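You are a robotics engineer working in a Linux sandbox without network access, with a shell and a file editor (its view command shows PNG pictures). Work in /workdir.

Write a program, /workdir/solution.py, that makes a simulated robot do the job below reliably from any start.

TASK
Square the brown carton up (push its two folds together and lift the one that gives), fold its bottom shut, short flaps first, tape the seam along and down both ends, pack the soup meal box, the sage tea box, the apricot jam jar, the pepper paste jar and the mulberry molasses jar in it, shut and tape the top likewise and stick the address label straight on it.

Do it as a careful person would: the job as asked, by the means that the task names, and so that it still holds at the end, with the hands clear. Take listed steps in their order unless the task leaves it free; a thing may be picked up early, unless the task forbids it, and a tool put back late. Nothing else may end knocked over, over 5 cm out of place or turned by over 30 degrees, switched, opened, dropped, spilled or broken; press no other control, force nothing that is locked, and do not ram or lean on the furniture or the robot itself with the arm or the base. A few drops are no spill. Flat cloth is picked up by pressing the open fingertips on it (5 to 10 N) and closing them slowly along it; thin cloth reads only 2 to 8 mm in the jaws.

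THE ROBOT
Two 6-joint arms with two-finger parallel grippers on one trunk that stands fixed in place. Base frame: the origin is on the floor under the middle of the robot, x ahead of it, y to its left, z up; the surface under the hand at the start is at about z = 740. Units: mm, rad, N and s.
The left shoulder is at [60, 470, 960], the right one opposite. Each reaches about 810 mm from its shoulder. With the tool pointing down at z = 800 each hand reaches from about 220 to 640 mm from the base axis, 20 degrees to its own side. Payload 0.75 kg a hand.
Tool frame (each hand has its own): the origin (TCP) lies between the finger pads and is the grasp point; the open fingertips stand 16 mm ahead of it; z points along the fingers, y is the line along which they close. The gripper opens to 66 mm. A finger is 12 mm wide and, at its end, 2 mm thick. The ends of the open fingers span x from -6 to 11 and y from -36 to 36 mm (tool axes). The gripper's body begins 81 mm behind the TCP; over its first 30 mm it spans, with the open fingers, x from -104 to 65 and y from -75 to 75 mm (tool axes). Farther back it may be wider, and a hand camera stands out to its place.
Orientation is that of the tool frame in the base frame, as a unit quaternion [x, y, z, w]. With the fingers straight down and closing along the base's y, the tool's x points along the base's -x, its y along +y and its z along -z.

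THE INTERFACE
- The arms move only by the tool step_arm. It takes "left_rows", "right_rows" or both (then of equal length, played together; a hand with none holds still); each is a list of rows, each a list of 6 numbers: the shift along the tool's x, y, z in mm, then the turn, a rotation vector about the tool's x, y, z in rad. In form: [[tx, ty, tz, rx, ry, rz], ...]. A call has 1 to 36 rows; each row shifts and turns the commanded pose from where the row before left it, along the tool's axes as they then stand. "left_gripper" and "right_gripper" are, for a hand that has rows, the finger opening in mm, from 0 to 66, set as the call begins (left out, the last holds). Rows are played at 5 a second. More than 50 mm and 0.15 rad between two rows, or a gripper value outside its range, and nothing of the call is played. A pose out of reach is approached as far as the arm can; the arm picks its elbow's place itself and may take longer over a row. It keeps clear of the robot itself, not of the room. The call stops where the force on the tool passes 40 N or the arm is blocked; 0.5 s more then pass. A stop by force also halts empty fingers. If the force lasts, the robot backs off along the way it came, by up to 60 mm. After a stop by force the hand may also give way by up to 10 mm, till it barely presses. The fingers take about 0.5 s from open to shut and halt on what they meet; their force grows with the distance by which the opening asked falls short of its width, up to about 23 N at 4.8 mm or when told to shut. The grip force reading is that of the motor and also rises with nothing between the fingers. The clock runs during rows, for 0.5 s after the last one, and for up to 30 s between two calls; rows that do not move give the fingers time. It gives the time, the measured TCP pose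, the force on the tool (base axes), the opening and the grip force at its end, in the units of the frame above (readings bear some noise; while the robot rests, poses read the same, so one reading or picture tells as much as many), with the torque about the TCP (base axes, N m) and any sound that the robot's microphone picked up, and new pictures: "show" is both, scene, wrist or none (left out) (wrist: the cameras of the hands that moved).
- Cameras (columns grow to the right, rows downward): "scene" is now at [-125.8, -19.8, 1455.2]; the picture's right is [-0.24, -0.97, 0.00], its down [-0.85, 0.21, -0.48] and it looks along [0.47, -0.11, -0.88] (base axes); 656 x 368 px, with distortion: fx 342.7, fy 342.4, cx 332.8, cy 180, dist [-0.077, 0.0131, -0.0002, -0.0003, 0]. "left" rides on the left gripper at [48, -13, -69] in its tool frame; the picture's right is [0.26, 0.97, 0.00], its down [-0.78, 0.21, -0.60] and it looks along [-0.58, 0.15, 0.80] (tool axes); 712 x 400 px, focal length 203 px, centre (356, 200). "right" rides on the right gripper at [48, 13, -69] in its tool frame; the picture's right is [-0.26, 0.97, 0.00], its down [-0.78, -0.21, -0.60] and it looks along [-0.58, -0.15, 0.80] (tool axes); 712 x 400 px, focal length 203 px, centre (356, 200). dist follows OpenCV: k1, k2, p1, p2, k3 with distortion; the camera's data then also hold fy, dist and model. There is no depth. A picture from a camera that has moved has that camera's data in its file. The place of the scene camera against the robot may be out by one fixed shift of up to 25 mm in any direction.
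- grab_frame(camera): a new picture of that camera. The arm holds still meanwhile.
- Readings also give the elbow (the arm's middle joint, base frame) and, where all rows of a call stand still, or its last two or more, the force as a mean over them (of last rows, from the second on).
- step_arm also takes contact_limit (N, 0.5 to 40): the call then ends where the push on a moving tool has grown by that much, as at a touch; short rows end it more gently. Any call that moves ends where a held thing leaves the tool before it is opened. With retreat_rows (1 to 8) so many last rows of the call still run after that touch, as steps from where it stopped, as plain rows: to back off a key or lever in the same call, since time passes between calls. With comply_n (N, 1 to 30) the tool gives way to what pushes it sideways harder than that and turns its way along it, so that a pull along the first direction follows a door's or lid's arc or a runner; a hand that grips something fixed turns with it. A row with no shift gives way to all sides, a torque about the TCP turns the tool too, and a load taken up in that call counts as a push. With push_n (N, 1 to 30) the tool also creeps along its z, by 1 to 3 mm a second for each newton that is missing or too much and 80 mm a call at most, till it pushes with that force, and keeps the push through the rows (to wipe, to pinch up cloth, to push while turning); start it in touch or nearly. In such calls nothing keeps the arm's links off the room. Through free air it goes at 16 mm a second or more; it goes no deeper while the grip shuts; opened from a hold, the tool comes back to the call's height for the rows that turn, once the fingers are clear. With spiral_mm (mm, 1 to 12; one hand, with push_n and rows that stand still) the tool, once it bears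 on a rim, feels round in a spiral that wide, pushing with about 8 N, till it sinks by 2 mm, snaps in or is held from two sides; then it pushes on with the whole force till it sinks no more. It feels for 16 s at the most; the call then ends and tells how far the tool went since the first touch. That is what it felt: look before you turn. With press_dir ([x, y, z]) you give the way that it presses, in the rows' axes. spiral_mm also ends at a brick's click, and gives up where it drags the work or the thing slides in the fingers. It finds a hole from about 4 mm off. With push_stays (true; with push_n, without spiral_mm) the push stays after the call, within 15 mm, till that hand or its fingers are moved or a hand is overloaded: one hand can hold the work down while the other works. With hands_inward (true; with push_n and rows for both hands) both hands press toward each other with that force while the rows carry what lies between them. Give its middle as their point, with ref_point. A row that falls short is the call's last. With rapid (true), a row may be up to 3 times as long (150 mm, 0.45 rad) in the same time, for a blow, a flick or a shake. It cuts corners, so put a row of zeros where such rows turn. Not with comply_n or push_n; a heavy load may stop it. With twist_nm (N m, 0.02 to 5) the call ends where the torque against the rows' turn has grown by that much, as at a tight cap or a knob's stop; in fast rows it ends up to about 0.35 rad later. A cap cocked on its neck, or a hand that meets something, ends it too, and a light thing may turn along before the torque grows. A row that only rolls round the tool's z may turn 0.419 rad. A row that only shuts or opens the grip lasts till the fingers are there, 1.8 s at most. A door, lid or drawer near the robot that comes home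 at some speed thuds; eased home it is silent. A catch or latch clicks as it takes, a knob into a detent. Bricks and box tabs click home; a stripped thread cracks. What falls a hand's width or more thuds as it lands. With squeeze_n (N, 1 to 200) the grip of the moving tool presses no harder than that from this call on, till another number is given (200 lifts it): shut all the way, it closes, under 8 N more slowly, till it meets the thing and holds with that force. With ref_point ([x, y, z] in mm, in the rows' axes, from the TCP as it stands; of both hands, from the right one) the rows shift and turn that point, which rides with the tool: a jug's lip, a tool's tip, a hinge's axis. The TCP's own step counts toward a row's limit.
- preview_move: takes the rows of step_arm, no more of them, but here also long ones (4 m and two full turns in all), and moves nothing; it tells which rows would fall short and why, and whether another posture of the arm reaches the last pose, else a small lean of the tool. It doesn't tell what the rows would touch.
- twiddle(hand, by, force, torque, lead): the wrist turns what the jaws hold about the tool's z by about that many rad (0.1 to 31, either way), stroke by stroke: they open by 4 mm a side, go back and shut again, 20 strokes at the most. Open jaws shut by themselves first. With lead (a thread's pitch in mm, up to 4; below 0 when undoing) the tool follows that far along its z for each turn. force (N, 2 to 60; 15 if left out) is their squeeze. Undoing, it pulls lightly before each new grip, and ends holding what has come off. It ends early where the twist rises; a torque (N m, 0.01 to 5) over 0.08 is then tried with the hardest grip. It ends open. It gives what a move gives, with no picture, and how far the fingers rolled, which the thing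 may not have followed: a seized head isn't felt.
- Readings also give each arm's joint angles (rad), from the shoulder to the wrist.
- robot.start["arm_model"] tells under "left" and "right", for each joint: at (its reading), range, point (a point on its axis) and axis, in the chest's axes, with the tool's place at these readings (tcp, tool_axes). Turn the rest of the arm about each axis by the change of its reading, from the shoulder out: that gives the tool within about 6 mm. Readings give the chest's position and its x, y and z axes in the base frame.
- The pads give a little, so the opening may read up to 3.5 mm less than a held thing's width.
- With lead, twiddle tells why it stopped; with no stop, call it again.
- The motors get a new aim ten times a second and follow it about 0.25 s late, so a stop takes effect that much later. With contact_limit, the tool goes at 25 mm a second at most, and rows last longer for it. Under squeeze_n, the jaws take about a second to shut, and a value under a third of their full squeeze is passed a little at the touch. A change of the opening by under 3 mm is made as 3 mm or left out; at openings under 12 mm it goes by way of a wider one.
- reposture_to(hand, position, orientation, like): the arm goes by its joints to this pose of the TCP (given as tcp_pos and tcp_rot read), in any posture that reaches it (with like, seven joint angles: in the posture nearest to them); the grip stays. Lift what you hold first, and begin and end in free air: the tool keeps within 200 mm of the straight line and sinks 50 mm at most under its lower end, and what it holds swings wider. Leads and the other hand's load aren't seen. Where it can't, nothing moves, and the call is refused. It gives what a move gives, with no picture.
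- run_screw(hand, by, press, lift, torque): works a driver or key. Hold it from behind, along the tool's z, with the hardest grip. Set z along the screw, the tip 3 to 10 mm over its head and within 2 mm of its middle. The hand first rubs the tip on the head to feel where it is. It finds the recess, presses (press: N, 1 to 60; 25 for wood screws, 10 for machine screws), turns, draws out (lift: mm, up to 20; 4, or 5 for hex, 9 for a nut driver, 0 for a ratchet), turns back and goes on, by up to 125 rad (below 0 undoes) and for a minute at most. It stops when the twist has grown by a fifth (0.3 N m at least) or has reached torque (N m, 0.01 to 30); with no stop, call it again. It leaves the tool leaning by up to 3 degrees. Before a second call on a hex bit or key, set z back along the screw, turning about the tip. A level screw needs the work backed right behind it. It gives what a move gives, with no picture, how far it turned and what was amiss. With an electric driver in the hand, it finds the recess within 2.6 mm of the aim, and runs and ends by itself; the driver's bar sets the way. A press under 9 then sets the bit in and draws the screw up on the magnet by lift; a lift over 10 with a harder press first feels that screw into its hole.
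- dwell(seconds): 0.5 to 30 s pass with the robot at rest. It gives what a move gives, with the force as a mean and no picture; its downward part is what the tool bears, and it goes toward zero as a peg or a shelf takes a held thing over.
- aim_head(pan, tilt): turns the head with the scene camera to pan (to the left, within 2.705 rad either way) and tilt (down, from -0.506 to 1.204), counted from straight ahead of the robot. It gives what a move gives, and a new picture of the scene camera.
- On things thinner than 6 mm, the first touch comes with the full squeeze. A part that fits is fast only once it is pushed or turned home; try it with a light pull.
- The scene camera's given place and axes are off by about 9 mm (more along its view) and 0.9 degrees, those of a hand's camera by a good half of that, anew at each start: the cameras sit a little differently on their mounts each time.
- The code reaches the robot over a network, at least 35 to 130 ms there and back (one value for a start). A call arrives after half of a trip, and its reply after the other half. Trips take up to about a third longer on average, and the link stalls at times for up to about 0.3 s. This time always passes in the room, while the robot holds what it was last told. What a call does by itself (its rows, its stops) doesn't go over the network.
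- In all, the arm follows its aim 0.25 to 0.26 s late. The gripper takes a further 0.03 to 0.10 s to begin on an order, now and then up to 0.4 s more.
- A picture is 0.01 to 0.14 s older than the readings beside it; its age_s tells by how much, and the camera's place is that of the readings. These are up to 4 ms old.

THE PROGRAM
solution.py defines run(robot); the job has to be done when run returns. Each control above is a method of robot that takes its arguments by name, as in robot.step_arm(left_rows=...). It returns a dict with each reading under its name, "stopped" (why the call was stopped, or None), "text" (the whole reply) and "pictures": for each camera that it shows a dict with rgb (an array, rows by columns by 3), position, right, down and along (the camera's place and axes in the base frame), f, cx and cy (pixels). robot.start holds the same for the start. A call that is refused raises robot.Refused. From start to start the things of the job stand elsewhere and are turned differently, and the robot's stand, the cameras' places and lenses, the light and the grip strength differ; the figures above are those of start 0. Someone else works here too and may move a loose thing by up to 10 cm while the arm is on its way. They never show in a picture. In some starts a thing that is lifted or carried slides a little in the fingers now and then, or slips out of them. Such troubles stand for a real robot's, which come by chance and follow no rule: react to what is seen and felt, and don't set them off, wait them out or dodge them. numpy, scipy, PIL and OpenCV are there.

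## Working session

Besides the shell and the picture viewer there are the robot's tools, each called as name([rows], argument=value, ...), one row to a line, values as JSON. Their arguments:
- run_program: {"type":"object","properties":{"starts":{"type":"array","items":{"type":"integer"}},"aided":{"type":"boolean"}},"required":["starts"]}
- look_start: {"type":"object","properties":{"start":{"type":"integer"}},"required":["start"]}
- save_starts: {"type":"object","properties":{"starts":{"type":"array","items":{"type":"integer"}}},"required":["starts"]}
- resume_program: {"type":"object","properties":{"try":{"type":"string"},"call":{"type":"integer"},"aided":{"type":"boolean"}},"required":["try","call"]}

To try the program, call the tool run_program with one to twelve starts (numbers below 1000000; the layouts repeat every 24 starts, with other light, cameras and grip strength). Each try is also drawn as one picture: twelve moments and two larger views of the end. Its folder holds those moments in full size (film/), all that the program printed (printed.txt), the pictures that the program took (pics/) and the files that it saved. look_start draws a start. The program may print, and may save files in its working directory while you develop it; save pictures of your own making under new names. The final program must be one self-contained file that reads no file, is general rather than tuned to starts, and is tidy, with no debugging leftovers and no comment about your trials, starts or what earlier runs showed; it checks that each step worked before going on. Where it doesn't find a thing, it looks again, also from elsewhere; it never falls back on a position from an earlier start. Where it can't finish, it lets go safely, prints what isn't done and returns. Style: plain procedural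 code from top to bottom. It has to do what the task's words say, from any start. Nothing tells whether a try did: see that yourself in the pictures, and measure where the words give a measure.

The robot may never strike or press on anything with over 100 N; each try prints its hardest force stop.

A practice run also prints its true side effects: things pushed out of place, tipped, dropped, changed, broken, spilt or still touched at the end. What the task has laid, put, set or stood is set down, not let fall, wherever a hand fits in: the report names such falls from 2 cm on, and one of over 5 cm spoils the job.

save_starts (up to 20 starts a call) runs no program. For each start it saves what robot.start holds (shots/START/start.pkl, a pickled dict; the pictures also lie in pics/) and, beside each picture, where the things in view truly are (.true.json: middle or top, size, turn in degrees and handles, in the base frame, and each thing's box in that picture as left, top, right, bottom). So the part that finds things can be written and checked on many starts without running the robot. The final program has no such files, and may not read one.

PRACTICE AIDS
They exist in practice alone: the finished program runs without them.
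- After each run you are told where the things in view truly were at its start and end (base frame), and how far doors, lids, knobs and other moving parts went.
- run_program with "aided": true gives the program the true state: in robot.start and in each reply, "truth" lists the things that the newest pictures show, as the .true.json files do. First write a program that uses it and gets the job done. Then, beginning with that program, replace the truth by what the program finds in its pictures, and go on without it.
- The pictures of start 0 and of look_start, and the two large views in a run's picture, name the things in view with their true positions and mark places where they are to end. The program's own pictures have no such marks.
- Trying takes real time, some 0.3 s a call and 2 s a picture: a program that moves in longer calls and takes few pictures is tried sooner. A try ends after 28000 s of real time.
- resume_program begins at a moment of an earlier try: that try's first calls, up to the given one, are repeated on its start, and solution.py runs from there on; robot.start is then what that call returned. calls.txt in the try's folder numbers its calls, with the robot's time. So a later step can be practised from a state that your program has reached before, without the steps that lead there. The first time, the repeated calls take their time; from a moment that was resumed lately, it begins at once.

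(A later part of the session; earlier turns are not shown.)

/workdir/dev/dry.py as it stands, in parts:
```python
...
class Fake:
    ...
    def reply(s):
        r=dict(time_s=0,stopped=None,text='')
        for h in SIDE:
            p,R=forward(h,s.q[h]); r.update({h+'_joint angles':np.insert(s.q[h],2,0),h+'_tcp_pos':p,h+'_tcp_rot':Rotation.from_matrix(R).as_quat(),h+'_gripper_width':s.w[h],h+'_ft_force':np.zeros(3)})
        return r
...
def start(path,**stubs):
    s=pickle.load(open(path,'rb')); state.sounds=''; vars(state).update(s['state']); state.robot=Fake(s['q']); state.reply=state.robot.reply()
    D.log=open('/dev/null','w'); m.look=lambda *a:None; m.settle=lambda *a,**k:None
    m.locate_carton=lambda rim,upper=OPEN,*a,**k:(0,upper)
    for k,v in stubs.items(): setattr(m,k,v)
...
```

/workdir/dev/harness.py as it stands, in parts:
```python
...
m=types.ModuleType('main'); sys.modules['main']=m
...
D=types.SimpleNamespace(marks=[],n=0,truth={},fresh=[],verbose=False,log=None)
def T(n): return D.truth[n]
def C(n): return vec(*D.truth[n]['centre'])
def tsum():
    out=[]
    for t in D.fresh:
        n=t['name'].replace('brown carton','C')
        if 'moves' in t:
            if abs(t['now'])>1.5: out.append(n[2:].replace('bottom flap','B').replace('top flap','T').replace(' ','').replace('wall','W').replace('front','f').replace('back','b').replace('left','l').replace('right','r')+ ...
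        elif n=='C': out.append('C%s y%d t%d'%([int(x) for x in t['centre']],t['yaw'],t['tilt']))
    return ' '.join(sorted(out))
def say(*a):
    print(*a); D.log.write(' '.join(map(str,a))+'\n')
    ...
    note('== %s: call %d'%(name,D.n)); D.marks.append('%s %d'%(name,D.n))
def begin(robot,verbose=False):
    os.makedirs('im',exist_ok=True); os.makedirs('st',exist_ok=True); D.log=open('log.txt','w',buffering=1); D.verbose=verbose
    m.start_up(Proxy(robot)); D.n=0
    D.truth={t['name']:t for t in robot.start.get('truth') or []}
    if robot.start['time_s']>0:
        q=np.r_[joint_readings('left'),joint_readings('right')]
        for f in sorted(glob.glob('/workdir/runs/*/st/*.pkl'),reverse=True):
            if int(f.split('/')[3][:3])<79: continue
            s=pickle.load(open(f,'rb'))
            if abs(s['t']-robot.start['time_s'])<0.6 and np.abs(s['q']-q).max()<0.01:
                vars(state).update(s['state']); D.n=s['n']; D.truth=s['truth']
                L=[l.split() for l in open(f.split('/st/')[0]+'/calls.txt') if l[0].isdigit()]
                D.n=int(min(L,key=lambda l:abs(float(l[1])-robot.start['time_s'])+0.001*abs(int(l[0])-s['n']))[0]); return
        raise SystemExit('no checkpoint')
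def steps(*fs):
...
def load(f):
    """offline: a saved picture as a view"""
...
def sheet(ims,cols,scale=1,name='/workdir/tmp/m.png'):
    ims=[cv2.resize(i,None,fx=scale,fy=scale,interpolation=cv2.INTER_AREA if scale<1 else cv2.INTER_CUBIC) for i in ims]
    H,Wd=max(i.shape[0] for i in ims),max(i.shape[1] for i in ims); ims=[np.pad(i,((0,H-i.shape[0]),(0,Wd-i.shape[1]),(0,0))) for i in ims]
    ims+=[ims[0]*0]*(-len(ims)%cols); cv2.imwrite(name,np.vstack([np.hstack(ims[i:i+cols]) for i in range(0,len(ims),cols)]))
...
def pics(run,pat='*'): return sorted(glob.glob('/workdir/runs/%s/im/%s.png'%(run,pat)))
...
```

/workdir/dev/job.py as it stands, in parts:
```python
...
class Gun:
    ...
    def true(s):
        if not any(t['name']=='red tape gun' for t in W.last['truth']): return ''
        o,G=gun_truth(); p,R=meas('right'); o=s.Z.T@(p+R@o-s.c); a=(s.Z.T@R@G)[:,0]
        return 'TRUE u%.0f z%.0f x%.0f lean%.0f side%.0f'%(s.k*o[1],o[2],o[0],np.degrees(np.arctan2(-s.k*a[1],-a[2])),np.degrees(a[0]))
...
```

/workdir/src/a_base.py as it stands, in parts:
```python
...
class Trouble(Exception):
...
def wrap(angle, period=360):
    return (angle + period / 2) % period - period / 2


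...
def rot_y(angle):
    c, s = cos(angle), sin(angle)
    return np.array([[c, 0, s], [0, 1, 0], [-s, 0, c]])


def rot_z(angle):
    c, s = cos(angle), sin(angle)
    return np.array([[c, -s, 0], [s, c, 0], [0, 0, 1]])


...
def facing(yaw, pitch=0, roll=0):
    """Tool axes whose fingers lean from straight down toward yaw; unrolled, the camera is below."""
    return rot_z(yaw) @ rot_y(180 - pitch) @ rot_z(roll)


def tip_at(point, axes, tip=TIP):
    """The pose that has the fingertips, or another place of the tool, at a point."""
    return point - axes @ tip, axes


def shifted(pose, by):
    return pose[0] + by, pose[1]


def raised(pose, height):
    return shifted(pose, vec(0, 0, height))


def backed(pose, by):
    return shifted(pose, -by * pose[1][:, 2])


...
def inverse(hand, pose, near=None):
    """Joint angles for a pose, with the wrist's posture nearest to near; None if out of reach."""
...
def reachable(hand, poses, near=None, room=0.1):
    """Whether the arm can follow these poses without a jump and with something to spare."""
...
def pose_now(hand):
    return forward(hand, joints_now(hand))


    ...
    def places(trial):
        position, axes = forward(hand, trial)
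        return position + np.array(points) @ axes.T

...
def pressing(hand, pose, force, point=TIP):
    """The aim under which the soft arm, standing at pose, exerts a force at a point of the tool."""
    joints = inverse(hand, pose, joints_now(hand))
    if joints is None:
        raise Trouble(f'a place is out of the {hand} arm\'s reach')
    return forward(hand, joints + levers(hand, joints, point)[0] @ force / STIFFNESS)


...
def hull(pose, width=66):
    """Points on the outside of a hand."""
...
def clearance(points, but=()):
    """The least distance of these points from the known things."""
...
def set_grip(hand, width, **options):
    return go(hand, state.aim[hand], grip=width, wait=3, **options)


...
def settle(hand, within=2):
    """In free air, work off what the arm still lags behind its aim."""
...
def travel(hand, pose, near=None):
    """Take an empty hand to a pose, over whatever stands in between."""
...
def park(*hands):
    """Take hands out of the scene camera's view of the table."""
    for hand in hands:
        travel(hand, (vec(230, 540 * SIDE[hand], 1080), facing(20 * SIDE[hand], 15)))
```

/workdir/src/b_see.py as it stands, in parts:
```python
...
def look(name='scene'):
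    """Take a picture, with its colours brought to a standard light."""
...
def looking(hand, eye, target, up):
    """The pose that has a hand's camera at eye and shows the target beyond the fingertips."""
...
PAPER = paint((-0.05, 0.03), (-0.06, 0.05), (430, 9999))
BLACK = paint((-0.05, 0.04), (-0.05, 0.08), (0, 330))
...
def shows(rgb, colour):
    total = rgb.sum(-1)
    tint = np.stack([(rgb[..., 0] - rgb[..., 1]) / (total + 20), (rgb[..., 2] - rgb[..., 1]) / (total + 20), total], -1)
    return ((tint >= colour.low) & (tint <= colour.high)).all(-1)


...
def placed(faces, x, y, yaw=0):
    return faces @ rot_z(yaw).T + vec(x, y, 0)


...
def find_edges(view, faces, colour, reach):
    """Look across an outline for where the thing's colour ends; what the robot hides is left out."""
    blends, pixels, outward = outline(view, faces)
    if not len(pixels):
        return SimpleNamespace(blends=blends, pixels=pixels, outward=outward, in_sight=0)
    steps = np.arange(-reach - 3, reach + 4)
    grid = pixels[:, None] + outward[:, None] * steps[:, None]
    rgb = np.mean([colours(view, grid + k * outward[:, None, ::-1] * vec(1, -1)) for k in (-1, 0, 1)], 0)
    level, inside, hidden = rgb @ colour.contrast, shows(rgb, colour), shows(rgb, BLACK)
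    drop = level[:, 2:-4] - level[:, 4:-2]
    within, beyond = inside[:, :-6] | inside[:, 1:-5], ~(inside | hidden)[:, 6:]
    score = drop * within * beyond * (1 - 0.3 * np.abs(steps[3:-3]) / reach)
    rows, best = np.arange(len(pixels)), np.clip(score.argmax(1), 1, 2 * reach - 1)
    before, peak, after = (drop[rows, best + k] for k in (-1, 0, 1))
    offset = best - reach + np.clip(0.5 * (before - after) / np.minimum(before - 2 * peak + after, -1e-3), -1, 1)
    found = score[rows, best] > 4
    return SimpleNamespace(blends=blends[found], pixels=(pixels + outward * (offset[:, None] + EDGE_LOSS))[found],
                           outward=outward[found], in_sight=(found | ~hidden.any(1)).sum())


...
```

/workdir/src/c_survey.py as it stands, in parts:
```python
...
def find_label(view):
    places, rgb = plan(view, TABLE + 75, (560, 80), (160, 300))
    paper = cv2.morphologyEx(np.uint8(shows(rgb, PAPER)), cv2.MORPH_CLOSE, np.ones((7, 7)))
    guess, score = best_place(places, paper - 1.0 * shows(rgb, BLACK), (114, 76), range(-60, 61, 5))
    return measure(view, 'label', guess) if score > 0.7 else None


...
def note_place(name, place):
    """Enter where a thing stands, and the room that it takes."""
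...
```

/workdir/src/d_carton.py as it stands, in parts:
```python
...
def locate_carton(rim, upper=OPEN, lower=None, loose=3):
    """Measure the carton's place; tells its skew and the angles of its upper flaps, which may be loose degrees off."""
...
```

```bash
cd /workdir; python3 - <<'E'
s=open('dev/harness.py').read()
s=s.replace("if abs(s['t']-robot.start['time_s'])<0.6 and np.abs(s['q']-q).max()<0.01:","if abs(s['t']-robot.start['time_s'])<1.6 and np.abs(s['q']-q).max()<0.06 and s.get('start',START(robot))==START(robot):")
s=s.replace("def begin(robot,verbose=False):","def START(robot): return os.path.basename(os.getcwd()).split('_')[-1]\ndef begin(robot,verbose=False):")
s=s.replace("raise SystemExit('no checkpoint')","raise SystemExit('no checkpoint %s %s %s'%(robot.start['time_s'],q.round(2).tolist(),os.getcwd()))")
open('dev/harness.py','w').write(s)
E
tail -3 runs/112_start0/calls.txt; python3 -c "
import pickle;print(pickle.load(open('/workdir/runs/111_start0/st/0552.pkl','rb'))['q'].round(2))"
```

```text
550 1034.3 s step_arm
551 1037.1 s reposture_to
552 1037.2 s grab_frame
[-0.42 -0.77  2.15  0.06  1.49 -0.06 -0.41 -0.76  2.14  0.01  1.51 -0.06]
```

resume_program(try="111_start0", call=552, aided=true)

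```text
start 0: the program ran to its end; ended at 1138 s after 53 calls; force stops 0; side effects: pc gun is still touched; picture: runs/113_start0/film.png
truly, at the start (base frame, mm): brown carton middle [395.0, -225.0, 742.0], turned -90.0 degrees; soup meal box middle [424.0, 32.0, 754.0], turned -46.0 degrees; brown carton inside top [350.0, -225.0, 818.0], turned -90.0 degrees; sage tea box middle [385.0, 181.0, 753.0], turned 118.0 degrees; apricot jam jar middle [268.0, 204.0, 770.0], turned 156.0 degrees; pepper paste jar middle [531.0, 94.0, 770.0], turned 77.0 degrees; mulberry molasses jar middle [290.0, 120.0, 770.0], turned -90.0 degrees; address label middle [520.0, -15.0, 815.0], turned -90.0 degrees; brown carton left bottom flap middle [310.0, -190.0, 748.0], turned to 0.0 degrees (shut 90.0, open 0.0); brown carton left wall middle [395.0, -190.0, 748.0], turned to 2.0 degrees (shut 90.0, open 0.0); brown carton front bottom flap middle [306.0, -225.0, 742.0], turned to 0.0 degrees (shut 90.0, open 0.0); brown carton left top flap middle [480.0, -190.0, 748.0], turned to 0.0 degrees (shut 90.0, open 0.0); brown carton front top flap middle [484.0, -225.0, 742.0], turned to 0.0 degrees (shut 90.0, open 0.0); label feeder middle [546.0, -15.0, 777.0], turned -90.0 degrees; brown carton back bottom flap middle [306.0, -375.0, 751.0], turned to 0.0 degrees (shut 90.0, open 0.0); brown carton back wall middle [395.0, -375.0, 751.0], turned to 178.0 degrees (shut 90.0, open 0.0)
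truly, at the end (base frame, mm): address label middle [520.0, -15.0, 815.0], turned -90.0 degrees; red tape gun middle [378.0, -413.0, 1065.0], turned 91.0 degrees; brown carton right top flap middle [361.0, -263.0, 839.0], turned to 90.0 degrees (shut 90.0, open 0.0); brown carton right wall middle [363.0, -301.0, 792.0], turned to 89.6 degrees (shut 90.0, open 0.0); brown carton back top flap middle [318.0, -192.0, 843.0], turned to 90.3 degrees (shut 90.0, open 0.0); brown carton front top flap middle [395.0, -187.0, 843.0], turned to 90.3 degrees (shut 90.0, open 0.0)
truly, parts that move: brown carton left bottom flap turns from 90 (shut) to 0 (open) degrees: 0 at the start, 0 to 0 on the way, 0 at the end; brown carton left wall turns from 90 (shut) to 0 (open) degrees: 2 at the start, 2 to 89.6 on the way, 89.6 at the end; brown carton front bottom flap turns from 90 (shut) to 0 (open) degrees: 0 at the start, 0 to 0 on the way, 0 at the end; brown carton left top flap turns from 90 (shut) to 0 (open) degrees: 0 at the start, 0 to 90 on the way, 90 at the end; brown carton front top flap turns from 90 (shut) to 0 (open) degrees: 0 at the start, 0 to 90.3 on the way, 90.3 at the end; brown carton back bottom flap turns from 90 (shut) to 0 (open) degrees: 0 at the start, 0 to 90 on the way, 90 at the end; brown carton back wall turns from 90 (shut) to 0 (open) degrees: 178 at the start, 90.4 to 178 on the way, 90.4 at the end; brown carton right top flap turns from 90 (shut) to 0 (open) degrees: 87.1 at the start, 87.1 to 90 on the way, 90 at the end
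#575 T-0.06 L27  u-140 z-43 x1 lean10 give1 pitch14 C[433, -185, 792] y-87
#577 T1.50 L28 heard: rip u-128 z-43 x-2 lean8 give-7 pitch15 C[433, -185, 792] y-87
#579 T1.29 L28 heard: rip u-125 z-6 x-3 lean12 give-6 pitch15 C[433, -185, 792] y-87
#582 T-0.18 L19  u-101 z19 x-0 lean26 give0 pitch15 C[433, -185, 792] y-87
#584 T0.51 L20 heard: rip u-100 z17 x-1 lean26 give-5 pitch15 C[433, -185, 792] y-87
#587 T0.98 L24 heard: rip u104 z16 x1 lean44 give-6 pitch14 C[433, -185, 792] y-87
#590 T0.73 L25  u102 z17 x1 lean45 give-6 pitch14 C[433, -185, 792] y-87
#592 T-0.44 L24  u140 z-16 x7 lean54 give1 pitch12 C[433, -185, 792] y-87
#594 T-1.90 L18 heard: rip u128 z-18 x2 lean54 give7 pitch12 C[433, -185, 792] y-87
#596 T-1.81 L17 heard: rip u126 z-36 x2 lean54 give6 pitch13 C[433, -185, 792] y-87
#598 T-1.72 L16 heard: snap, rip u126 z-60 x4 lean54 give6 pitch12 C[433, -185, 792] y-87
#600 T-1.19 L19 heard: rip u128 z-59 x0 lean46 give7 pitch12 C[433, -185, 792] y-87
#602 T-1.27 L18 heard: snap u128 z-58 x1 lean42 give7 pitch12 C[433, -185, 792] y-87
#604 T-0.22 L24  u226 z75 x3 lean18 give7 pitch12 C[433, -185, 792] y-87
take_gun 563 | measure_gun 566 | trace 566 | tape_seam 606
```

```bash
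cd /workdir; ls start0 start0/pics shots shots/0 shots/0/pics 2>/dev/null | head -50; grep -il "label" -r start0 shots/0 | head; python3 - <<'E'
import json,glob
for f in glob.glob('/workdir/shots/0/pics/*scene*.true.json'):
    d=json.load(open(f))
    for t in (d if isinstance(d,list) else d.get('things',d)):
        if isinstance(t,dict) and ('label' in t.get('name','') or 'end' in str(t) ): print(t)
E
```

```text
shots:
0
1
10
11
2
3
4
5
6
7
8
9

shots/0:
pics
start.pkl

shots/0/pics:
000_left.json
000_left.png
000_left.true.json
000_right.json
000_right.png
000_right.true.json
000_scene.json
000_scene.png
000_scene.true.json

start0:
pics

start0/pics:
000_left.json
000_left.png
000_right.json
000_right.png
000_scene.json
000_scene.png
shots/0/pics/000_scene.true.json
shots/0/pics/000_right.true.json
shots/0/pics/000_left.true.json
{'name': 'address label', 'centre': [520.0, -15.0, 815.0], 'size': [76.0, 114.0, 0.0], 'yaw': -90.0, 'tilt': 0, 'foot_top_z': [814.0, 816.0], 'box': [246, 63, 284, 101]}
{'name': 'label feeder', 'centre': [546.0, -15.0, 777.0], 'size': [120.0, 118.0, 75.0], 'yaw': -90.0, 'tilt': 0, 'foot_top_z': [740.0, 815.0], 'box': [238, 55, 293, 111]}
```

View /workdir/start0/pics/000_scene.png

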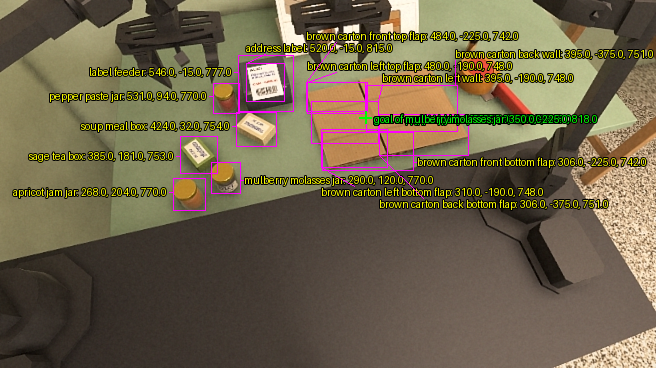

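```bash
cd /workdir; sed -n '604,608p' runs/113_start0/calls.txt; python3 -c "
import pickle;print(pickle.load(open('/workdir/runs/113_start0/st/0606.pkl','rb'))['t'])"; cat > solution.py <<'E'
import sys; sys.path.insert(0,'/workdir/dev')
from harness import *
def peek():
    locate_carton(TOP_RIM,SHUT)
    travel('right',looking('right',vec(520,-300,1010),vec(690,-300,880),vec(0,0,1))); look('right'); park('right')
    L=C('address label')
    for eye in ((-110,110,40),(-120,10,120)):
        p=looking('left',L+vec(*eye),L+vec(-40,0,0),vec(0,0,1))
        say(reachable('left',[p]),clearance(hull(p)))
        if reachable('left',[p]) and clearance(hull(p))>5: travel('left',p); set_grip('left',66); look('left')
    park('left')
def run(robot):
    begin(robot)
    steps(put_gun_back,peek)
E
cat > tmp/d2.py <<'E'
import sys; sys.path.insert(0,'/workdir/dev')
from dry import *
start('/workdir/runs/113_start0/st/0606.pkl')
print({n:(t.middle.round(),t.half,t.top) for n,t in state.things.items()})
p=looking('right',vec(520,-300,1010),vec(690,-300,880),vec(0,0,1)); print(reachable('right',[p]),clearance(hull(p)))
L=vec(520,-15,815)
for eye in ((-110,110,40),(-120,10,120),(-100,130,70)):
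    p=looking('left',L+vec(*eye),L+vec(-40,0,0),vec(0,0,1)); print(reachable('left',[p]),clearance(hull(p)),hull(p)[:,2].min())
E
python3 tmp/d2.py
```

```text
604 1135.0 s step_arm
605 1137.8 s reposture_to
1137.8
{'stand': (array([100.,   0.,   0.]), array([100., 700.]), 835), 'leaflet': (array([ 744., -394.,    0.]), array([ 70., 165.]), 970), 'label': (array([541., -11.,   0.]), array([72., 60.]), 816), 'carton': (array([ 363., -192.,    0.]), array([ 78. , 115.3]), np.float64(889.5297532736059))}
True 55.767539966147524
True 24.877642011839953 826.5672313009892
False 13.256153743252653 857.905521951168
True 39.528537721649286 843.2584677797786
```

```bash
cd /workdir; cat > ck <<'E'
#!/usr/bin/env python3
import sys,glob,pickle,re
for d in sorted(glob.glob('/workdir/runs/%s*'%sys.argv[1])):
    L=[l.split() for l in open(d+'/calls.txt') if l[0].isdigit()]; out=[]
    for name,n in re.findall(r'== (\w+): call (\d+)',open(d+'/log.txt').read()):
        t=pickle.load(open(d+'/st/%04d.pkl'%int(n),'rb'))['t']
        out.append('%s %s'%(name,min(L,key=lambda l:abs(float(l[1])-t))[0]))
    print(d[-12:],' | '.join(out))
E
chmod +x ck; ./ck 113; sed -i 's/for eye in ((-110,110,40),(-120,10,120))/for eye in ((-110,110,40),(-100,130,70))/' solution.py
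```

```text
s/113_start0 take_gun 562 | measure_gun 564 | trace 564 | tape_seam 605
```

resume_program(try="113_start0", call=605, aided=true)

```text
start 0: the program ran to its end; ended at 1173 s after 20 calls; force stops 0; side effects: none; picture: runs/114_start0/film.png
truly, at the start (base frame, mm): brown carton middle [395.0, -225.0, 742.0], turned -90.0 degrees; soup meal box middle [424.0, 32.0, 754.0], turned -46.0 degrees; brown carton inside top [350.0, -225.0, 818.0], turned -90.0 degrees; sage tea box middle [385.0, 181.0, 753.0], turned 118.0 degrees; apricot jam jar middle [268.0, 204.0, 770.0], turned 156.0 degrees; pepper paste jar middle [531.0, 94.0, 770.0], turned 77.0 degrees; mulberry molasses jar middle [290.0, 120.0, 770.0], turned -90.0 degrees; address label middle [520.0, -15.0, 815.0], turned -90.0 degrees; brown carton left bottom flap middle [310.0, -190.0, 748.0], turned to 0.0 degrees (shut 90.0, open 0.0); brown carton left wall middle [395.0, -190.0, 748.0], turned to 2.0 degrees (shut 90.0, open 0.0); brown carton front bottom flap middle [306.0, -225.0, 742.0], turned to 0.0 degrees (shut 90.0, open 0.0); brown carton left top flap middle [480.0, -190.0, 748.0], turned to 0.0 degrees (shut 90.0, open 0.0); brown carton front top flap middle [484.0, -225.0, 742.0], turned to 0.0 degrees (shut 90.0, open 0.0); label feeder middle [546.0, -15.0, 777.0], turned -90.0 degrees; brown carton back bottom flap middle [306.0, -375.0, 751.0], turned to 0.0 degrees (shut 90.0, open 0.0); brown carton back wall middle [395.0, -375.0, 751.0], turned to 178.0 degrees (shut 90.0, open 0.0)
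truly, at the end (base frame, mm): brown carton middle [433.0, -185.0, 792.0], turned -87.0 degrees; address label middle [520.0, -15.0, 815.0], turned -90.0 degrees; red tape gun middle [417.0, -605.0, 769.0], turned 9.0 degrees; brown carton right top flap middle [361.0, -263.0, 839.0], turned to 90.0 degrees (shut 90.0, open 0.0); brown carton right wall middle [363.0, -301.0, 792.0], turned to 89.6 degrees (shut 90.0, open 0.0); brown carton back top flap middle [318.0, -192.0, 843.0], turned to 90.3 degrees (shut 90.0, open 0.0)
truly, parts that move: brown carton left bottom flap turns from 90 (shut) to 0 (open) degrees: 0 at the start, 0 to 89.7 on the way, 89.7 at the end; brown carton left wall turns from 90 (shut) to 0 (open) degrees: 2 at the start, 2 to 89.6 on the way, 89.6 at the end; brown carton front bottom flap turns from 90 (shut) to 0 (open) degrees: 0 at the start, 0 to 90 on the way, 90 at the end; brown carton left top flap turns from 90 (shut) to 0 (open) degrees: 0 at the start, 0 to 90 on the way, 90 at the end; brown carton front top flap turns from 90 (shut) to 0 (open) degrees: 0 at the start, 0 to 90.3 on the way, 90.3 at the end; brown carton back bottom flap turns from 90 (shut) to 0 (open) degrees: 0 at the start, 0 to 90 on the way, 90 at the end; brown carton back wall turns from 90 (shut) to 0 (open) degrees: 178 at the start, 90.4 to 178 on the way, 90.4 at the end; brown carton right top flap turns from 90 (shut) to 0 (open) degrees: 87.1 at the start, 87.1 to 90 on the way, 90 at the end
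True 24.877642011839953
True 39.528537721649286
put_gun_back 611 | peek 625
```

```bash
cd /workdir; ls runs/114_start0/im/*.png; python3 - <<'E'
import sys; sys.path.insert(0,'/workdir/dev')
from harness import *
r=[cv2.imread(f) for f in pics('114*','*r')]; l=[cv2.imread(f) for f in pics('114*','*l')]
sheet([cv2.rotate(r[0],cv2.ROTATE_180)]+[cv2.rotate(i,cv2.ROTATE_180) for i in l]+[cv2.resize(cv2.imread(pics('114*','*s')[0])[60:260,180:536],(712,400))],2,0.85)
E
```

```text
runs/114_start0/im/612s.png
runs/114_start0/im/615r.png
runs/114_start0/im/620l.png
runs/114_start0/im/624l.png
```

View /workdir/tmp/m.png

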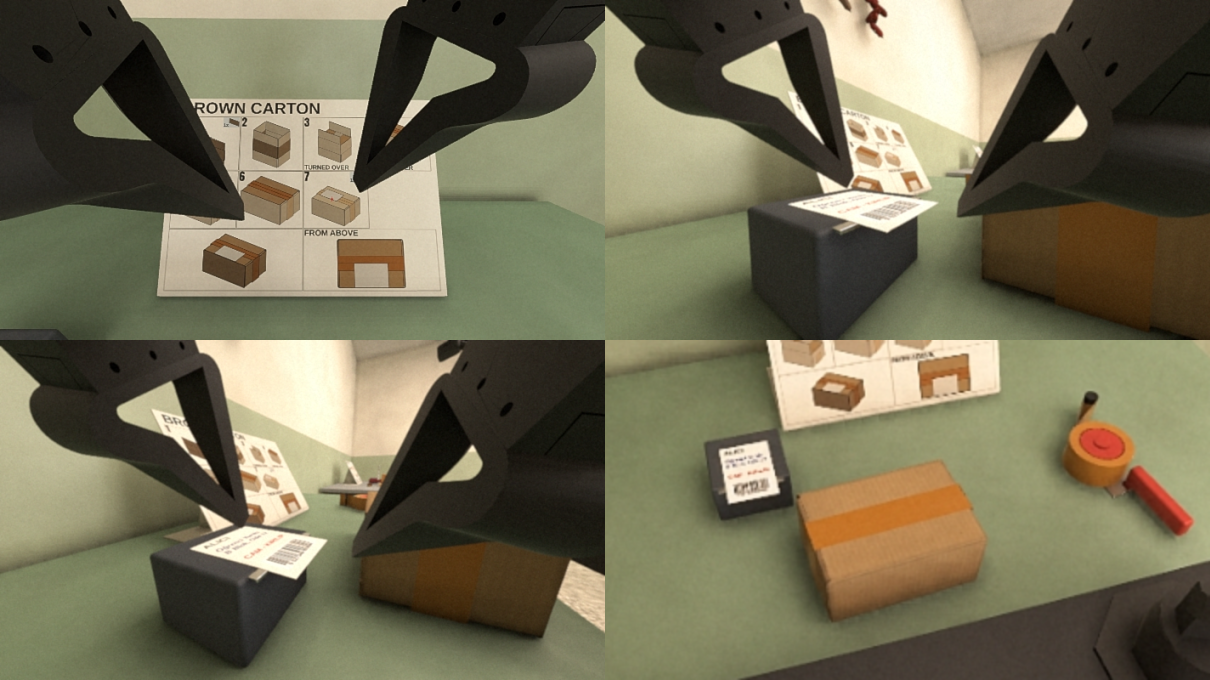

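```bash
cd /workdir; python3 - <<'E'
s=open('src/b_see.py').read()
s=s.replace("level, inside, hidden = rgb @ colour.contrast, shows(rgb, colour), shows(rgb, BLACK)","level, inside, hidden = rgb @ colour.contrast, shows(rgb, colour), shows(rgb, BLACK) & (colour is not PAPER)")
open('src/b_see.py','w').write(s)
E
ls runs | sed -n '60,85p' | tr '\n' ' '; cat > tmp/t1.py <<'E'
import sys; sys.path.insert(0,'/workdir/dev')
from harness import *
for d in sorted(glob.glob('/workdir/runs/07[67]_start*')):
    fs=sorted(glob.glob(d+'/im/*s.png'))
    if not fs: continue
    v=load(fs[-1] if len(fs)<3 else fs[1]); p=find_label(v); t=T('address label')
    print(d[-11:],t['centre'],round(t['yaw']+90),None if p is None else np.r_[p[:2]-t['centre'][:2],wrap(p[2]-t['yaw']-90,180)])
for f in pics('114*','*'):
    v=load(f); p=find_label(v); t=T('address label')
    print(f[-8:],None if p is None else np.r_[p[:2]-t['centre'][:2],wrap(p[2]-t['yaw']-90,180)])
E
python3 tmp/t1.py
```

```text
061_start0 062_start0 063_start0 064_start0 065_start0 066_start0 067_start0 068_start0 069_start0 070_start0 071_start0 072_start0 073_start0 074_start0 075_start0 075_start10 075_start5 076_start0 076_start1 076_start10 076_start11 076_start2 076_start3 076_start4 076_start6 076_start7 /076_start0 [520.0, -15.0, 815.0] 0 [18.  10.5  1.1]
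/076_start1 [520.0, 85.0, 815.0] 0 [-1.4  9.3  0.3]
076_start10 [603.0, 50.0, 815.0] -27 [-0.6 20.8  0.4]
076_start11 [541.0, 67.0, 815.0] -2 [ 10.4 -16.7  -0.2]
/076_start2 [646.0, 110.0, 815.0] 28 [ 3.  -5.1 -1. ]
/076_start3 [595.0, 72.0, 815.0] 29 [ -8.3 -22.5   0.2]
/076_start4 [520.0, 62.0, 815.0] -22 [  4.5 -11.1   0.6]
/076_start6 [614.0, 46.0, 815.0] 21 [1.2 6.3 0.6]
/076_start7 [530.0, -17.0, 815.0] -7 [-36.8   7.1   1.3]
/076_start9 [570.0, 135.0, 815.0] 0 [ 9.1  6.4 -0.2]
/077_start0 [520.0, -15.0, 815.0] 0 [18.  10.5  1.1]
/077_start1 [520.0, 85.0, 815.0] 0 [-1.4  9.3  0.3]
/077_start3 [595.0, 72.0, 815.0] 29 [ -8.3 -22.5   0.2]
/077_start7 [530.0, -17.0, 815.0] -7 [-36.9   7.1   1.3]
612s.png [0.1 1.8 0.4]
615r.png None
620l.png [1.6 2.1 0.2]
624l.png [2.1 1.7 0.2]
```

```bash
cd /workdir; cat > src/i_label.py <<'E'


# ---------------------------------------------------------------- the label

PINCH = 12  # how far the fingertips reach over the label's end


def label_pose(hand, x, y, z, yaw, pitch, askew=0):
    """The hand's pose at the end of a flat label whose middle is at x, y, z; the camera is above the label."""
    return tip_at(placed(vec(PINCH - 57, 0, z), x, y, yaw), facing(yaw + askew, pitch, 90 * SIDE[hand]))


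def take_label(hand='left', askew=0):
    was = state.places['label']
    travel(hand, raised(backed(label_pose(hand, *was[:2], TABLE + 76, was[2], 75, askew), 50), 60))
    set_grip(hand, 66)
    place = find_label(look(hand)); print(place, was)
    note_place('label', place)
    pose = label_pose(hand, *place[:2], TABLE + 76, place[2], 75, askew)
    away = -rot_z(place[2])[:, 0]
    go(hand, shifted(pose, 35 * away), step=12, grip=36)
    settle(hand)
    go(hand, pose, step=5); look(hand)
    set_grip(hand, 0); look(hand)
    for back, up in ((3, 12), (5, 25), (15, 45), (40, 70), (80, 110)):
        go(hand, shifted(pose, back * away + vec(0, 0, up)), step=5); look(hand); look()
E
cat > tmp/d2.py <<'E'
import sys; sys.path.insert(0,'/workdir/dev')
from dry import *
print(facing(0,75,90).round(2))
start('/workdir/runs/114_start0/st/0625.pkl',find_label=lambda v:vec(520,-15,0))
run(take_label)
for hand in SIDE:
  for L in ((520,-15,0),(520,85,0),(603,50,-27),(541,67,-2),(646,110,28),(595,72,29),(520,62,-22),(614,46,21),(530,-17,-7),(570,135,0),(530,-17,30),(646,-17,30),(646,135,-30)):
    print(hand,L,[a for a in range(-60,61,15) if reachable(hand,[label_pose(hand,*L[:2],816,L[2],75,a)])])
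E
python3 tmp/d2.py; ./ck 114
```

```text
[[-0.   0.3  1. ]
 [ 1.   0.   0. ]
 [-0.   1.  -0.3]]
[520. -15.   0.] [526.1 -12.2   4.2]
10 calls take_label left reach 537 room 0.18 clear -7 label@[470 -13 809]
left (520, -15, 0) [-60, -45, -30, -15, 0]
left (520, 85, 0) [-60, -30, -15, 0, 15, 30]
left (603, 50, -27) [-60, -45, -30, 0, 15, 30]
left (541, 67, -2) [-60, -30, -15, 0, 15]
left (646, 110, 28) [-45, -30]
left (595, 72, 29) [-60, -45, -30]
left (520, 62, -22) [-60, -45, -30, -15, 0, 15, 30, 45]
left (614, 46, 21) [-45, -30]
left (530, -17, -7) [-60, -30, -15, 0]
left (570, 135, 0) [-60, -45, -30, -15, 0, 15, 30]
left (530, -17, 30) [-60, -45]
left (646, -17, 30) [-60]
left (646, 135, -30) [-45, -30, -15, 15, 30, 45]
right (520, -15, 0) [0, 15, 30, 60]
right (520, 85, 0) [15, 30, 45, 60]
right (603, 50, -27) [60]
right (541, 67, -2) [15, 30, 45, 60]
right (646, 110, 28) []
right (595, 72, 29) [0, 30, 45]
right (520, 62, -22) [45, 60]
right (614, 46, 21) [0, 15, 30, 45]
right (530, -17, -7) [0, 15, 30, 45, 60]
right (570, 135, 0) []
right (530, -17, 30) [-45, -30, -15, 0, 30, 45, 60]
right (646, -17, 30) [-15, 0, 15, 30, 45]
right (646, 135, -30) []
s/114_start0 put_gun_back 611 | peek 625
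```

```bash
cd /workdir; sed -i 's/facing(yaw + askew, pitch, 90 \* SIDE\[hand\])/facing(yaw + askew, pitch, -90 * SIDE[hand])/; s/def take_label(hand=.left., askew=0)/def take_label(hand="left", askew=-20)/' src/i_label.py; cat > tmp/d2.py <<'E'
import sys; sys.path.insert(0,'/workdir/dev')
from dry import *
start('/workdir/runs/114_start0/st/0625.pkl',find_label=lambda v:vec(520,-15,0))
state.things['C']=state.things['carton']; D.but=['label']
run(take_label)
E
python3 tmp/d2.py; cat > solution.py <<'E'
import sys; sys.path.insert(0,'/workdir/dev')
from harness import *
def fresh():
    note_place('label',find_label(look()))
def show():
    say(T('address label'))
    go('left',(vec(380,60,960),facing(-110,70,-90)),step=15); look(); say(T('address label'))
    travel('right',looking('right',vec(230,-130,930),vec(380,10,920),vec(0,0,1))); look('right')
    for p in (45,15):
        go('left',(vec(380,60,960),facing(-110,p,-90)),step=15); look('right'); say(T('address label'))
    go('left',(vec(380,60,960),facing(-110,70,-90)),step=15); park('right')
def run(robot):
    begin(robot)
    steps(fresh,take_label,show)
E
```

```text
[520. -15.   0.] [526.1 -12.2   4.2]
10 calls take_label left reach 479 room 0.33 clear 15 stand@[197  33 850]
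```

resume_program(try="114_start0", call=625, aided=true)

```text
start 0: the program ran to its end; ended at 1203 s after 33 calls; force stops 0; side effects: pc label is still touched; picture: runs/115_start0/film.png
truly, at the start (base frame, mm): brown carton middle [395.0, -225.0, 742.0], turned -90.0 degrees; soup meal box middle [424.0, 32.0, 754.0], turned -46.0 degrees; brown carton inside top [350.0, -225.0, 818.0], turned -90.0 degrees; sage tea box middle [385.0, 181.0, 753.0], turned 118.0 degrees; apricot jam jar middle [268.0, 204.0, 770.0], turned 156.0 degrees; pepper paste jar middle [531.0, 94.0, 770.0], turned 77.0 degrees; mulberry molasses jar middle [290.0, 120.0, 770.0], turned -90.0 degrees; address label middle [520.0, -15.0, 815.0], turned -90.0 degrees; brown carton left bottom flap middle [310.0, -190.0, 748.0], turned to 0.0 degrees (shut 90.0, open 0.0); brown carton left wall middle [395.0, -190.0, 748.0], turned to 2.0 degrees (shut 90.0, open 0.0); brown carton front bottom flap middle [306.0, -225.0, 742.0], turned to 0.0 degrees (shut 90.0, open 0.0); brown carton left top flap middle [480.0, -190.0, 748.0], turned to 0.0 degrees (shut 90.0, open 0.0); brown carton front top flap middle [484.0, -225.0, 742.0], turned to 0.0 degrees (shut 90.0, open 0.0); label feeder middle [546.0, -15.0, 777.0], turned -90.0 degrees; brown carton back bottom flap middle [306.0, -375.0, 751.0], turned to 0.0 degrees (shut 90.0, open 0.0); brown carton back wall middle [395.0, -375.0, 751.0], turned to 178.0 degrees (shut 90.0, open 0.0)
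truly, at the end (base frame, mm): brown carton middle [433.0, -185.0, 792.0], turned -87.0 degrees; address label middle [435.0, -12.0, 904.0], turned -91.0 degrees; brown carton left top flap middle [352.0, -116.0, 839.0], turned to 90.0 degrees (shut 90.0, open 0.0); brown carton left wall middle [350.0, -78.0, 792.0], turned to 89.6 degrees (shut 90.0, open 0.0); brown carton front top flap middle [395.0, -187.0, 843.0], turned to 90.3 degrees (shut 90.0, open 0.0); brown carton back top flap middle [318.0, -192.0, 843.0], turned to 90.3 degrees (shut 90.0, open 0.0); label feeder middle [546.0, -15.0, 777.0], turned -90.0 degrees; brown carton back wall middle [280.0, -195.0, 792.0], turned to 90.4 degrees (shut 90.0, open 0.0); brown carton right top flap middle [361.0, -263.0, 839.0], turned to 90.0 degrees (shut 90.0, open 0.0); brown carton right wall middle [363.0, -301.0, 792.0], turned to 89.6 degrees (shut 90.0, open 0.0); red tape gun middle [419.0, -604.0, 769.0], turned 9.0 degrees
truly, parts that move: brown carton left bottom flap turns from 90 (shut) to 0 (open) degrees: 0 at the start, 0 to 0 on the way, 0 at the end; brown carton left wall turns from 90 (shut) to 0 (open) degrees: 2 at the start, 2 to 89.6 on the way, 89.6 at the end; brown carton front bottom flap turns from 90 (shut) to 0 (open) degrees: 0 at the start, 0 to 0 on the way, 0 at the end; brown carton left top flap turns from 90 (shut) to 0 (open) degrees: 0 at the start, 0 to 90 on the way, 90 at the end; brown carton front top flap turns from 90 (shut) to 0 (open) degrees: 0 at the start, 0 to 90.3 on the way, 90.3 at the end; brown carton back bottom flap turns from 90 (shut) to 0 (open) degrees: 0 at the start, 0 to 0 on the way, 0 at the end; brown carton back wall turns from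 90 (shut) to 0 (open) degrees: 178 at the start, 90.4 to 178 on the way, 90.4 at the end; brown carton right top flap turns from 90 (shut) to 0 (open) degrees: 90 at the start, 90 to 90 on the way, 90 at the end
[520.5 -14.7  -0.2] [520.2 -13.3   0.4]
{'name': 'address label', 'centre': [435.0, -12.0, 904.0], 'size': [76.0, 114.0, 0.0], 'yaw': -91.0, 'tilt': 29, 'foot_top_z': [877.0, 931.0]}
FAILED show Trouble("a place is out of the left arm's reach") [('show', 7), ('go', 318), ('_logged', 112), ('move', 281), ('orders_for', 271)]
fresh 626 | take_label 657 | failed 657
```

```bash
cd /workdir; ./lg 115 | cut -c1-130 | grep -v look; python3 - <<'E'
import sys; sys.path.insert(0,'/workdir/dev')
from harness import *
l=[cv2.rotate(cv2.imread(f),cv2.ROTATE_90_COUNTERCLOCKWISE)[150:620] for f in pics('115*','*l')]
s=[cv2.resize(cv2.imread(f)[60:220,190:326],(400,470)) for f in pics('115*','*s')[1:6:2]]
sheet([l[k] for k in (0,1,2,3,4,5,7)]+s,5,0.6)
for f in pics('115*','*s'):
    load(f); print(T('address label'),T('label feeder')['centre'])
E
```

```text
== fresh: call 626
#631 take_label l[426 -8 819] F[-3 6 3] w36 lag [0 1 -1]
#632 take_label l[460 -10 820] F[-4 6 3] w36 lag [-1 -1 0]
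#638 take_label l[458 -9 831] F[4 -6 -6] w0 lag [0 0 -1]
#642 take_label l[457 -8 844] F[4 -5 -6] w0 lag [1 1 -1]
#646 take_label l[446 -9 863] F[4 -6 -5] w0 lag [0 1 -2]
#650 take_label l[422 -9 889] F[3 -6 -4] w0 lag [1 0 -1]
#654 take_label l[381 -9 929] F[4 -6 -3] w0 lag [0 0 -1]
== take_label: call 657
{'name': 'address label', 'centre': [435.0, -12.0, 904.0], 'size': [76.0, 114.0, 0.0], 'yaw': -91.0, 'tilt': 29, 'foot_top_z': [87
FAILED show Trouble("a place is out of the left arm's reach") [('show', 7), ('go', 318), ('_logged', 112), ('move', 281), ('orders
== failed: call 657 => C[433, -185, 792] y-87 t90 bT90 fT90 lT90 rT90
{'name': 'address label', 'centre': [520.0, -15.0, 815.0], 'size': [76.0, 114.0, 0.0], 'yaw': -90.0, 'tilt': 0, 'foot_top_z': [814.0, 816.0]} [546.0, -15.0, 777.0]
{'name': 'address label', 'centre': [517.0, -14.0, 824.0], 'size': [76.0, 114.0, 0.0], 'yaw': -91.0, 'tilt': 8, 'foot_top_z': [815.0, 833.0]} [546.0, -15.0, 777.0]
{'name': 'address label', 'centre': [515.0, -13.0, 831.0], 'size': [76.0, 114.0, 0.0], 'yaw': -91.0, 'tilt': 16, 'foot_top_z': [815.0, 846.0]} [546.0, -15.0, 777.0]
{'name': 'address label', 'centre': [501.0, -13.0, 840.0], 'size': [76.0, 114.0, 0.0], 'yaw': -91.0, 'tilt': 26, 'foot_top_z': [815.0, 866.0]} [546.0, -15.0, 777.0]
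{'name': 'address label', 'centre': [476.0, -12.0, 864.0], 'size': [76.0, 114.0, 0.0], 'yaw': -91.0, 'tilt': 29, 'foot_top_z': [836.0, 891.0]} [546.0, -15.0, 777.0]
{'name': 'address label', 'centre': [435.0, -12.0, 904.0], 'size': [76.0, 114.0, 0.0], 'yaw': -91.0, 'tilt': 29, 'foot_top_z': [877.0, 931.0]} [546.0, -15.0, 777.0]
{'name': 'address label', 'centre': [435.0, -12.0, 904.0], 'size': [76.0, 114.0, 0.0], 'yaw': -91.0, 'tilt': 29, 'foot_top_z': [877.0, 931.0]} [546.0, -15.0, 777.0]
```

View /workdir/tmp/m.png

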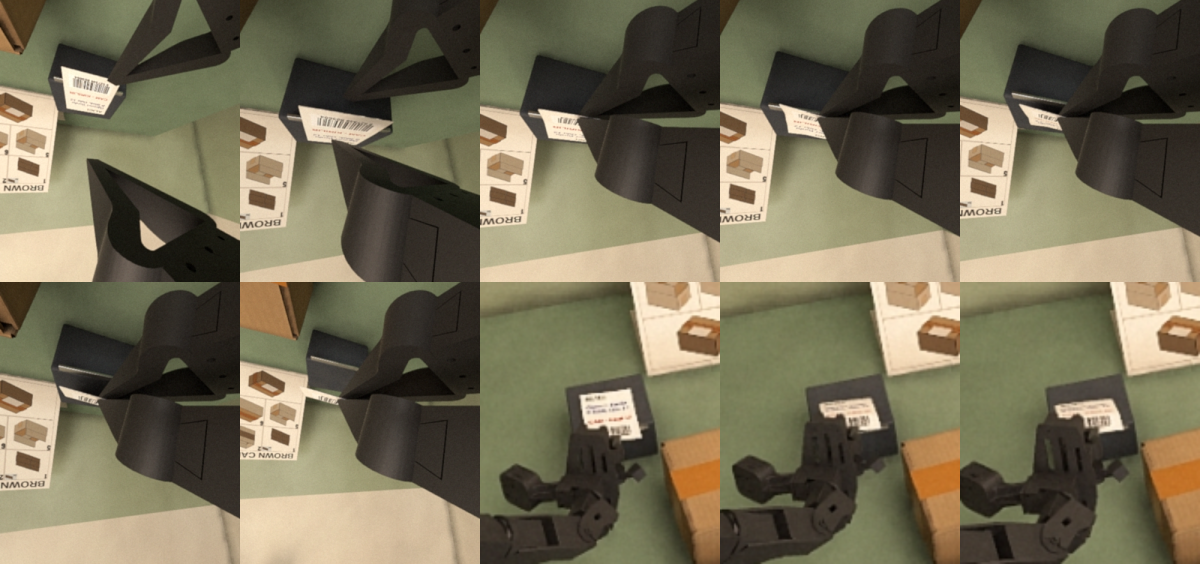

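```bash
cd /workdir; cat > src/i_label.py <<'E'


# ---------------------------------------------------------------- the label

LID_LEVEL = TOP_RIM + 4
LABEL_OFFSET = 30  # from the seam to the label's middle
# The label as it hangs from the fingers, about the middle of its held end.
HANGING = np.array([[(xa, -38.5, za), (xb, -38.5, zb), (xb, 38.5, zb), (xa, 38.5, za)]
                    for (xa, za), (xb, zb) in itertools.pairwise(((0, 0), (35, -14), (68, -33), (100, -54)))])


def label_grip(x, y, yaw, height, askew, dip=0):
    """The left hand's pose at the near end of a label whose far end lies where it would with the label flat at x, y."""
    frame = rot_z(yaw) @ rot_y(dip)
    end = placed(vec(57 - np.sqrt(114 ** 2 - np.clip(height - LID_LEVEL, 0, 54) ** 2), 0, height), x, y, yaw)
    return tip_at(end + 13 * frame[:, 0], frame @ facing(askew, 75, -90))


def take_label():
    """Pinch the end of the label that stands out from its feeder and peel it off."""
    def grip(place, askew, back=0, up=0):
        return shifted(label_grip(*place, TABLE + 76, askew), rot_z(place[2]) @ vec(-back, 0, up))

    def way_in(place, askew):
        return [grip(place, askew, *off) for off in ((55, 70), (35, 0), (0, 0), (15, 45), (50, 100))]

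    was = state.places['label']
    askew = next((askew for askew in range(-10, -61, -5) if reachable('left', way_in(was, askew))
                  and min(clearance(hull(pose, 36), ['label']) for pose in way_in(was, askew)) > 12), None)
    travel('left', way_in(was, askew)[0])
    set_grip('left', 66)
    place = find_label(look('left')); print(place, was, askew)
    note_place('label', place)
    way = way_in(place, askew)
    go('left', way[1], step=12, grip=36)
    settle('left')
    go('left', way[2], step=5)
    set_grip('left', 0)
    go('left', [grip(place, askew, 3, 20), *way[3:]], step=5)
    state.askew = askew


def label_goal():
    return vec(*placed(vec(LABEL_OFFSET, 0, 0), *state.carton)[:2], state.carton[2] - 90)


def lay_label():
    askew, goal = state.askew, label_goal()
    aim = goal.copy()
    go('left', [raised(state.aim['left'], 20), label_grip(*aim, LID_LEVEL + 100, askew)], step=15)
    for _ in range(3):
        go('left', label_grip(*aim, LID_LEVEL + 72, askew), step=6)
        settle('left')
        view, faces = look(), HANGING + vec(-43, 0, LID_LEVEL + 72)
        seen, share = fit(lambda f: [(view, placed(faces, *f), PAPER)], goal, (12, 12, 8), (10, 6, 3))
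        print(seen - goal, share)
        aim -= seen - goal
        if (np.abs(seen - goal) < (3, 5, 1.5)).all():
            break
    for height, dip in ((54, 0), (40, 0), (25, 3), (15, 6), (9, 8)):
        go('left', label_grip(*aim, LID_LEVEL + height, askew, dip), step=3); look()
    state.lab = aim


def on_label(along, height=0, force=0, across=0):
    """The right hand's aim with its fingertips on the label, along from its middle toward the free end."""
    goal = label_goal()
    pose = tip_at(placed(vec(along, across, LID_LEVEL + height), *goal), facing(goal[2] + 180, 35))
    return pressing('right', pose, vec(0, 0, -force))


def press_label():
    travel('right', on_label(40, 60))
    set_grip('right', 44)
    for along in (45, 15, -15):
        go('right', [on_label(along, 15), on_label(along), on_label(along, 0, 8)], step=5, wait=2); look()
        if along > -15:
            go('right', on_label(along, 15), step=6)
    pose = state.aim['left']
    go('left', raised(pose, 6), step=3, grip=14, wait=3); look()
    away = -rot_z(label_goal()[2])[:, 0]
    go('left', shifted(pose, 12 * away + vec(0, 0, 8)), step=2); look()
    go('left', shifted(pose, 40 * away + vec(0, 0, 12)), step=3); look()
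    go('left', shifted(pose, 70 * away + vec(0, 0, 80)), step=15)
    park('left')
    for along in (-33, -50):
        go('right', [raised(pose_now('right'), 15), on_label(along, 15), on_label(along), on_label(along, 0, 8)], step=5, wait=2); look()
    go('right', on_label(-50, 60), step=10)
    park('right'); look()
E
cat > tmp/d2.py <<'E'
import sys; sys.path.insert(0,'/workdir/dev')
from dry import *
start('/workdir/runs/115_start0/st/0626.pkl',find_label=lambda v:vec(520,-15,0),fit=lambda mm,g,*a:(g,1))
run(take_label,lay_label,press_label)
E
python3 tmp/d2.py; cat > solution.py <<'E'
import sys; sys.path.insert(0,'/workdir/dev')
from harness import *
def tr(ways):
    look(); t=T('address label'); say('#%d'%D.n,t['centre'],t['yaw'],t['tilt'],t['foot_top_z'],'|',tsum()[:22],[state.reply[h+'_ft_force'][2] for h in SIDE])
def on(): D.trace=tr
def run(robot):
    begin(robot); say(m.label_goal())
    steps(take_label,on,lay_label,press_label)
E
sed -i 's/; look()$//' src/i_label.py; ./ck 115
```

```text
[520. -15.   0.] [520.2 -13.3   0.4] -40
FAILED lay_label Trouble("a place is out of the left arm's reach") [('lay_label', 50), ('go', 318), ('_logged', 112), ('move', 281), ('orders_for', 271)]
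6 calls take_label left reach 446 room 0.32 clear -10 label@[477 -10 806]
s/115_start0 fresh 625 | take_label 655 | failed 655
```

```bash
cd /workdir; cat > tmp/d3.py <<'E'
import sys; sys.path.insert(0,'/workdir/dev')
from dry import *
start('/workdir/runs/115_start0/st/0626.pkl')
print(state.things['carton'])
def grip(place, askew, back=0, up=0):
    return shifted(label_grip(*place, TABLE + 76, askew), rot_z(place[2]) @ vec(-back, 0, up))
for a in range(-10,-45,-5):
    W=[grip(state.places['label'], a, *off) for off in ((55, 70), (35, 0), (0, 0), (15, 45), (50, 100))]
    print(a,reachable('left',W),[round(clearance(hull(p,36),['label'])) for p in W],[inverse('left',p).round(1) for p in W[::2]])
    g=label_goal(); print('   ',[inverse('left',label_grip(*g,LID_LEVEL+h,a,d)) for h,d in ((100,0),(9,8))])
E
python3 tmp/d3.py
```

```text
namespace(middle=array([ 359.2, -190.4,    0. ]), yaw=np.float64(3.689116001930628), half=array([ 78. , 113.5]), top=np.float64(841.0))
-10 True [35, 9, 10, 13, 50] [array([ 1.2,  0.8,  1.5, -1.7,  1. , -2.5]), array([ 1.1,  1. ,  1.4, -1.8,  1. , -2.4]), array([ 1.2,  0.7,  1.5, -1.7,  1. , -2.5])]
    [array([ 0.9,  0.9,  1.1,  1.6,  0.8, -0.3]), array([ 0.9,  1. ,  1.1,  1.5,  0.7, -0.3])]
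-15 True [36, 9, 17, 23, 55] [array([ 1.2,  0.7,  1.6, -1.8,  1. , -2.4]), array([ 1.1,  0.9,  1.5, -1.9,  0.9, -2.3]), array([ 1.2,  0.7,  1.6, -1.8,  0.9, -2.5])]
    [array([ 0.9,  0.9,  1. ,  1.5,  0.9, -0.2]), array([ 0.9,  1. ,  1. ,  1.4,  0.8, -0.2])]
-20 True [36, 9, 20, 33, 55] [array([ 1.2,  0.7,  1.7, -1.9,  0.9, -2.3]), array([ 1.1,  0.9,  1.5, -2.1,  0.8, -2.2]), array([ 1.2,  0.6,  1.7, -1.9,  0.9, -2.4])]
    [array([ 0.8,  1. ,  0.8,  1.4,  1. , -0.1]), array([ 0.8,  1.1,  0.9,  1.3,  1. , -0.1])]
-25 True [46, 9, 25, 44, 56] [array([ 1.2,  0.7,  1.7, -2.1,  0.8, -2.2]), array([ 1.1,  0.9,  1.6, -2.2,  0.8, -2.1]), array([ 1.2,  0.6,  1.7, -2. ,  0.8, -2.3])]
    [array([ 0.8,  1.1,  0.6,  1.3,  1.1, -0. ]), array([ 0.8,  1.2,  0.7,  1.3,  1.1, -0.1])]
-30 True [55, 9, 33, 48, 56] [array([ 1.1,  0.6,  1.8, -2.2,  0.8, -2.1]), array([ 1. ,  0.9,  1.6, -2.4,  0.8, -2. ]), array([ 1.1,  0.6,  1.8, -2.2,  0.7, -2.2])]
    [None, None]
-35 True [57, 9, 42, 48, 57] [array([ 1.1,  0.6,  1.8, -2.4,  0.7, -2. ]), array([ 1. ,  0.8,  1.7, -2.6,  0.7, -1.9]), array([ 1.1,  0.5,  1.8, -2.3,  0.7, -2.1])]
    [None, None]
-40 True [58, 17, 50, 48, 58] [array([ 1.1,  0.6,  1.9, -2.6,  0.7, -1.9]), array([ 0.9,  0.8,  1.7, -2.8,  0.7, -1.8]), array([ 1. ,  0.5,  1.9, -2.5,  0.6, -2. ])]
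    [None, None]
```

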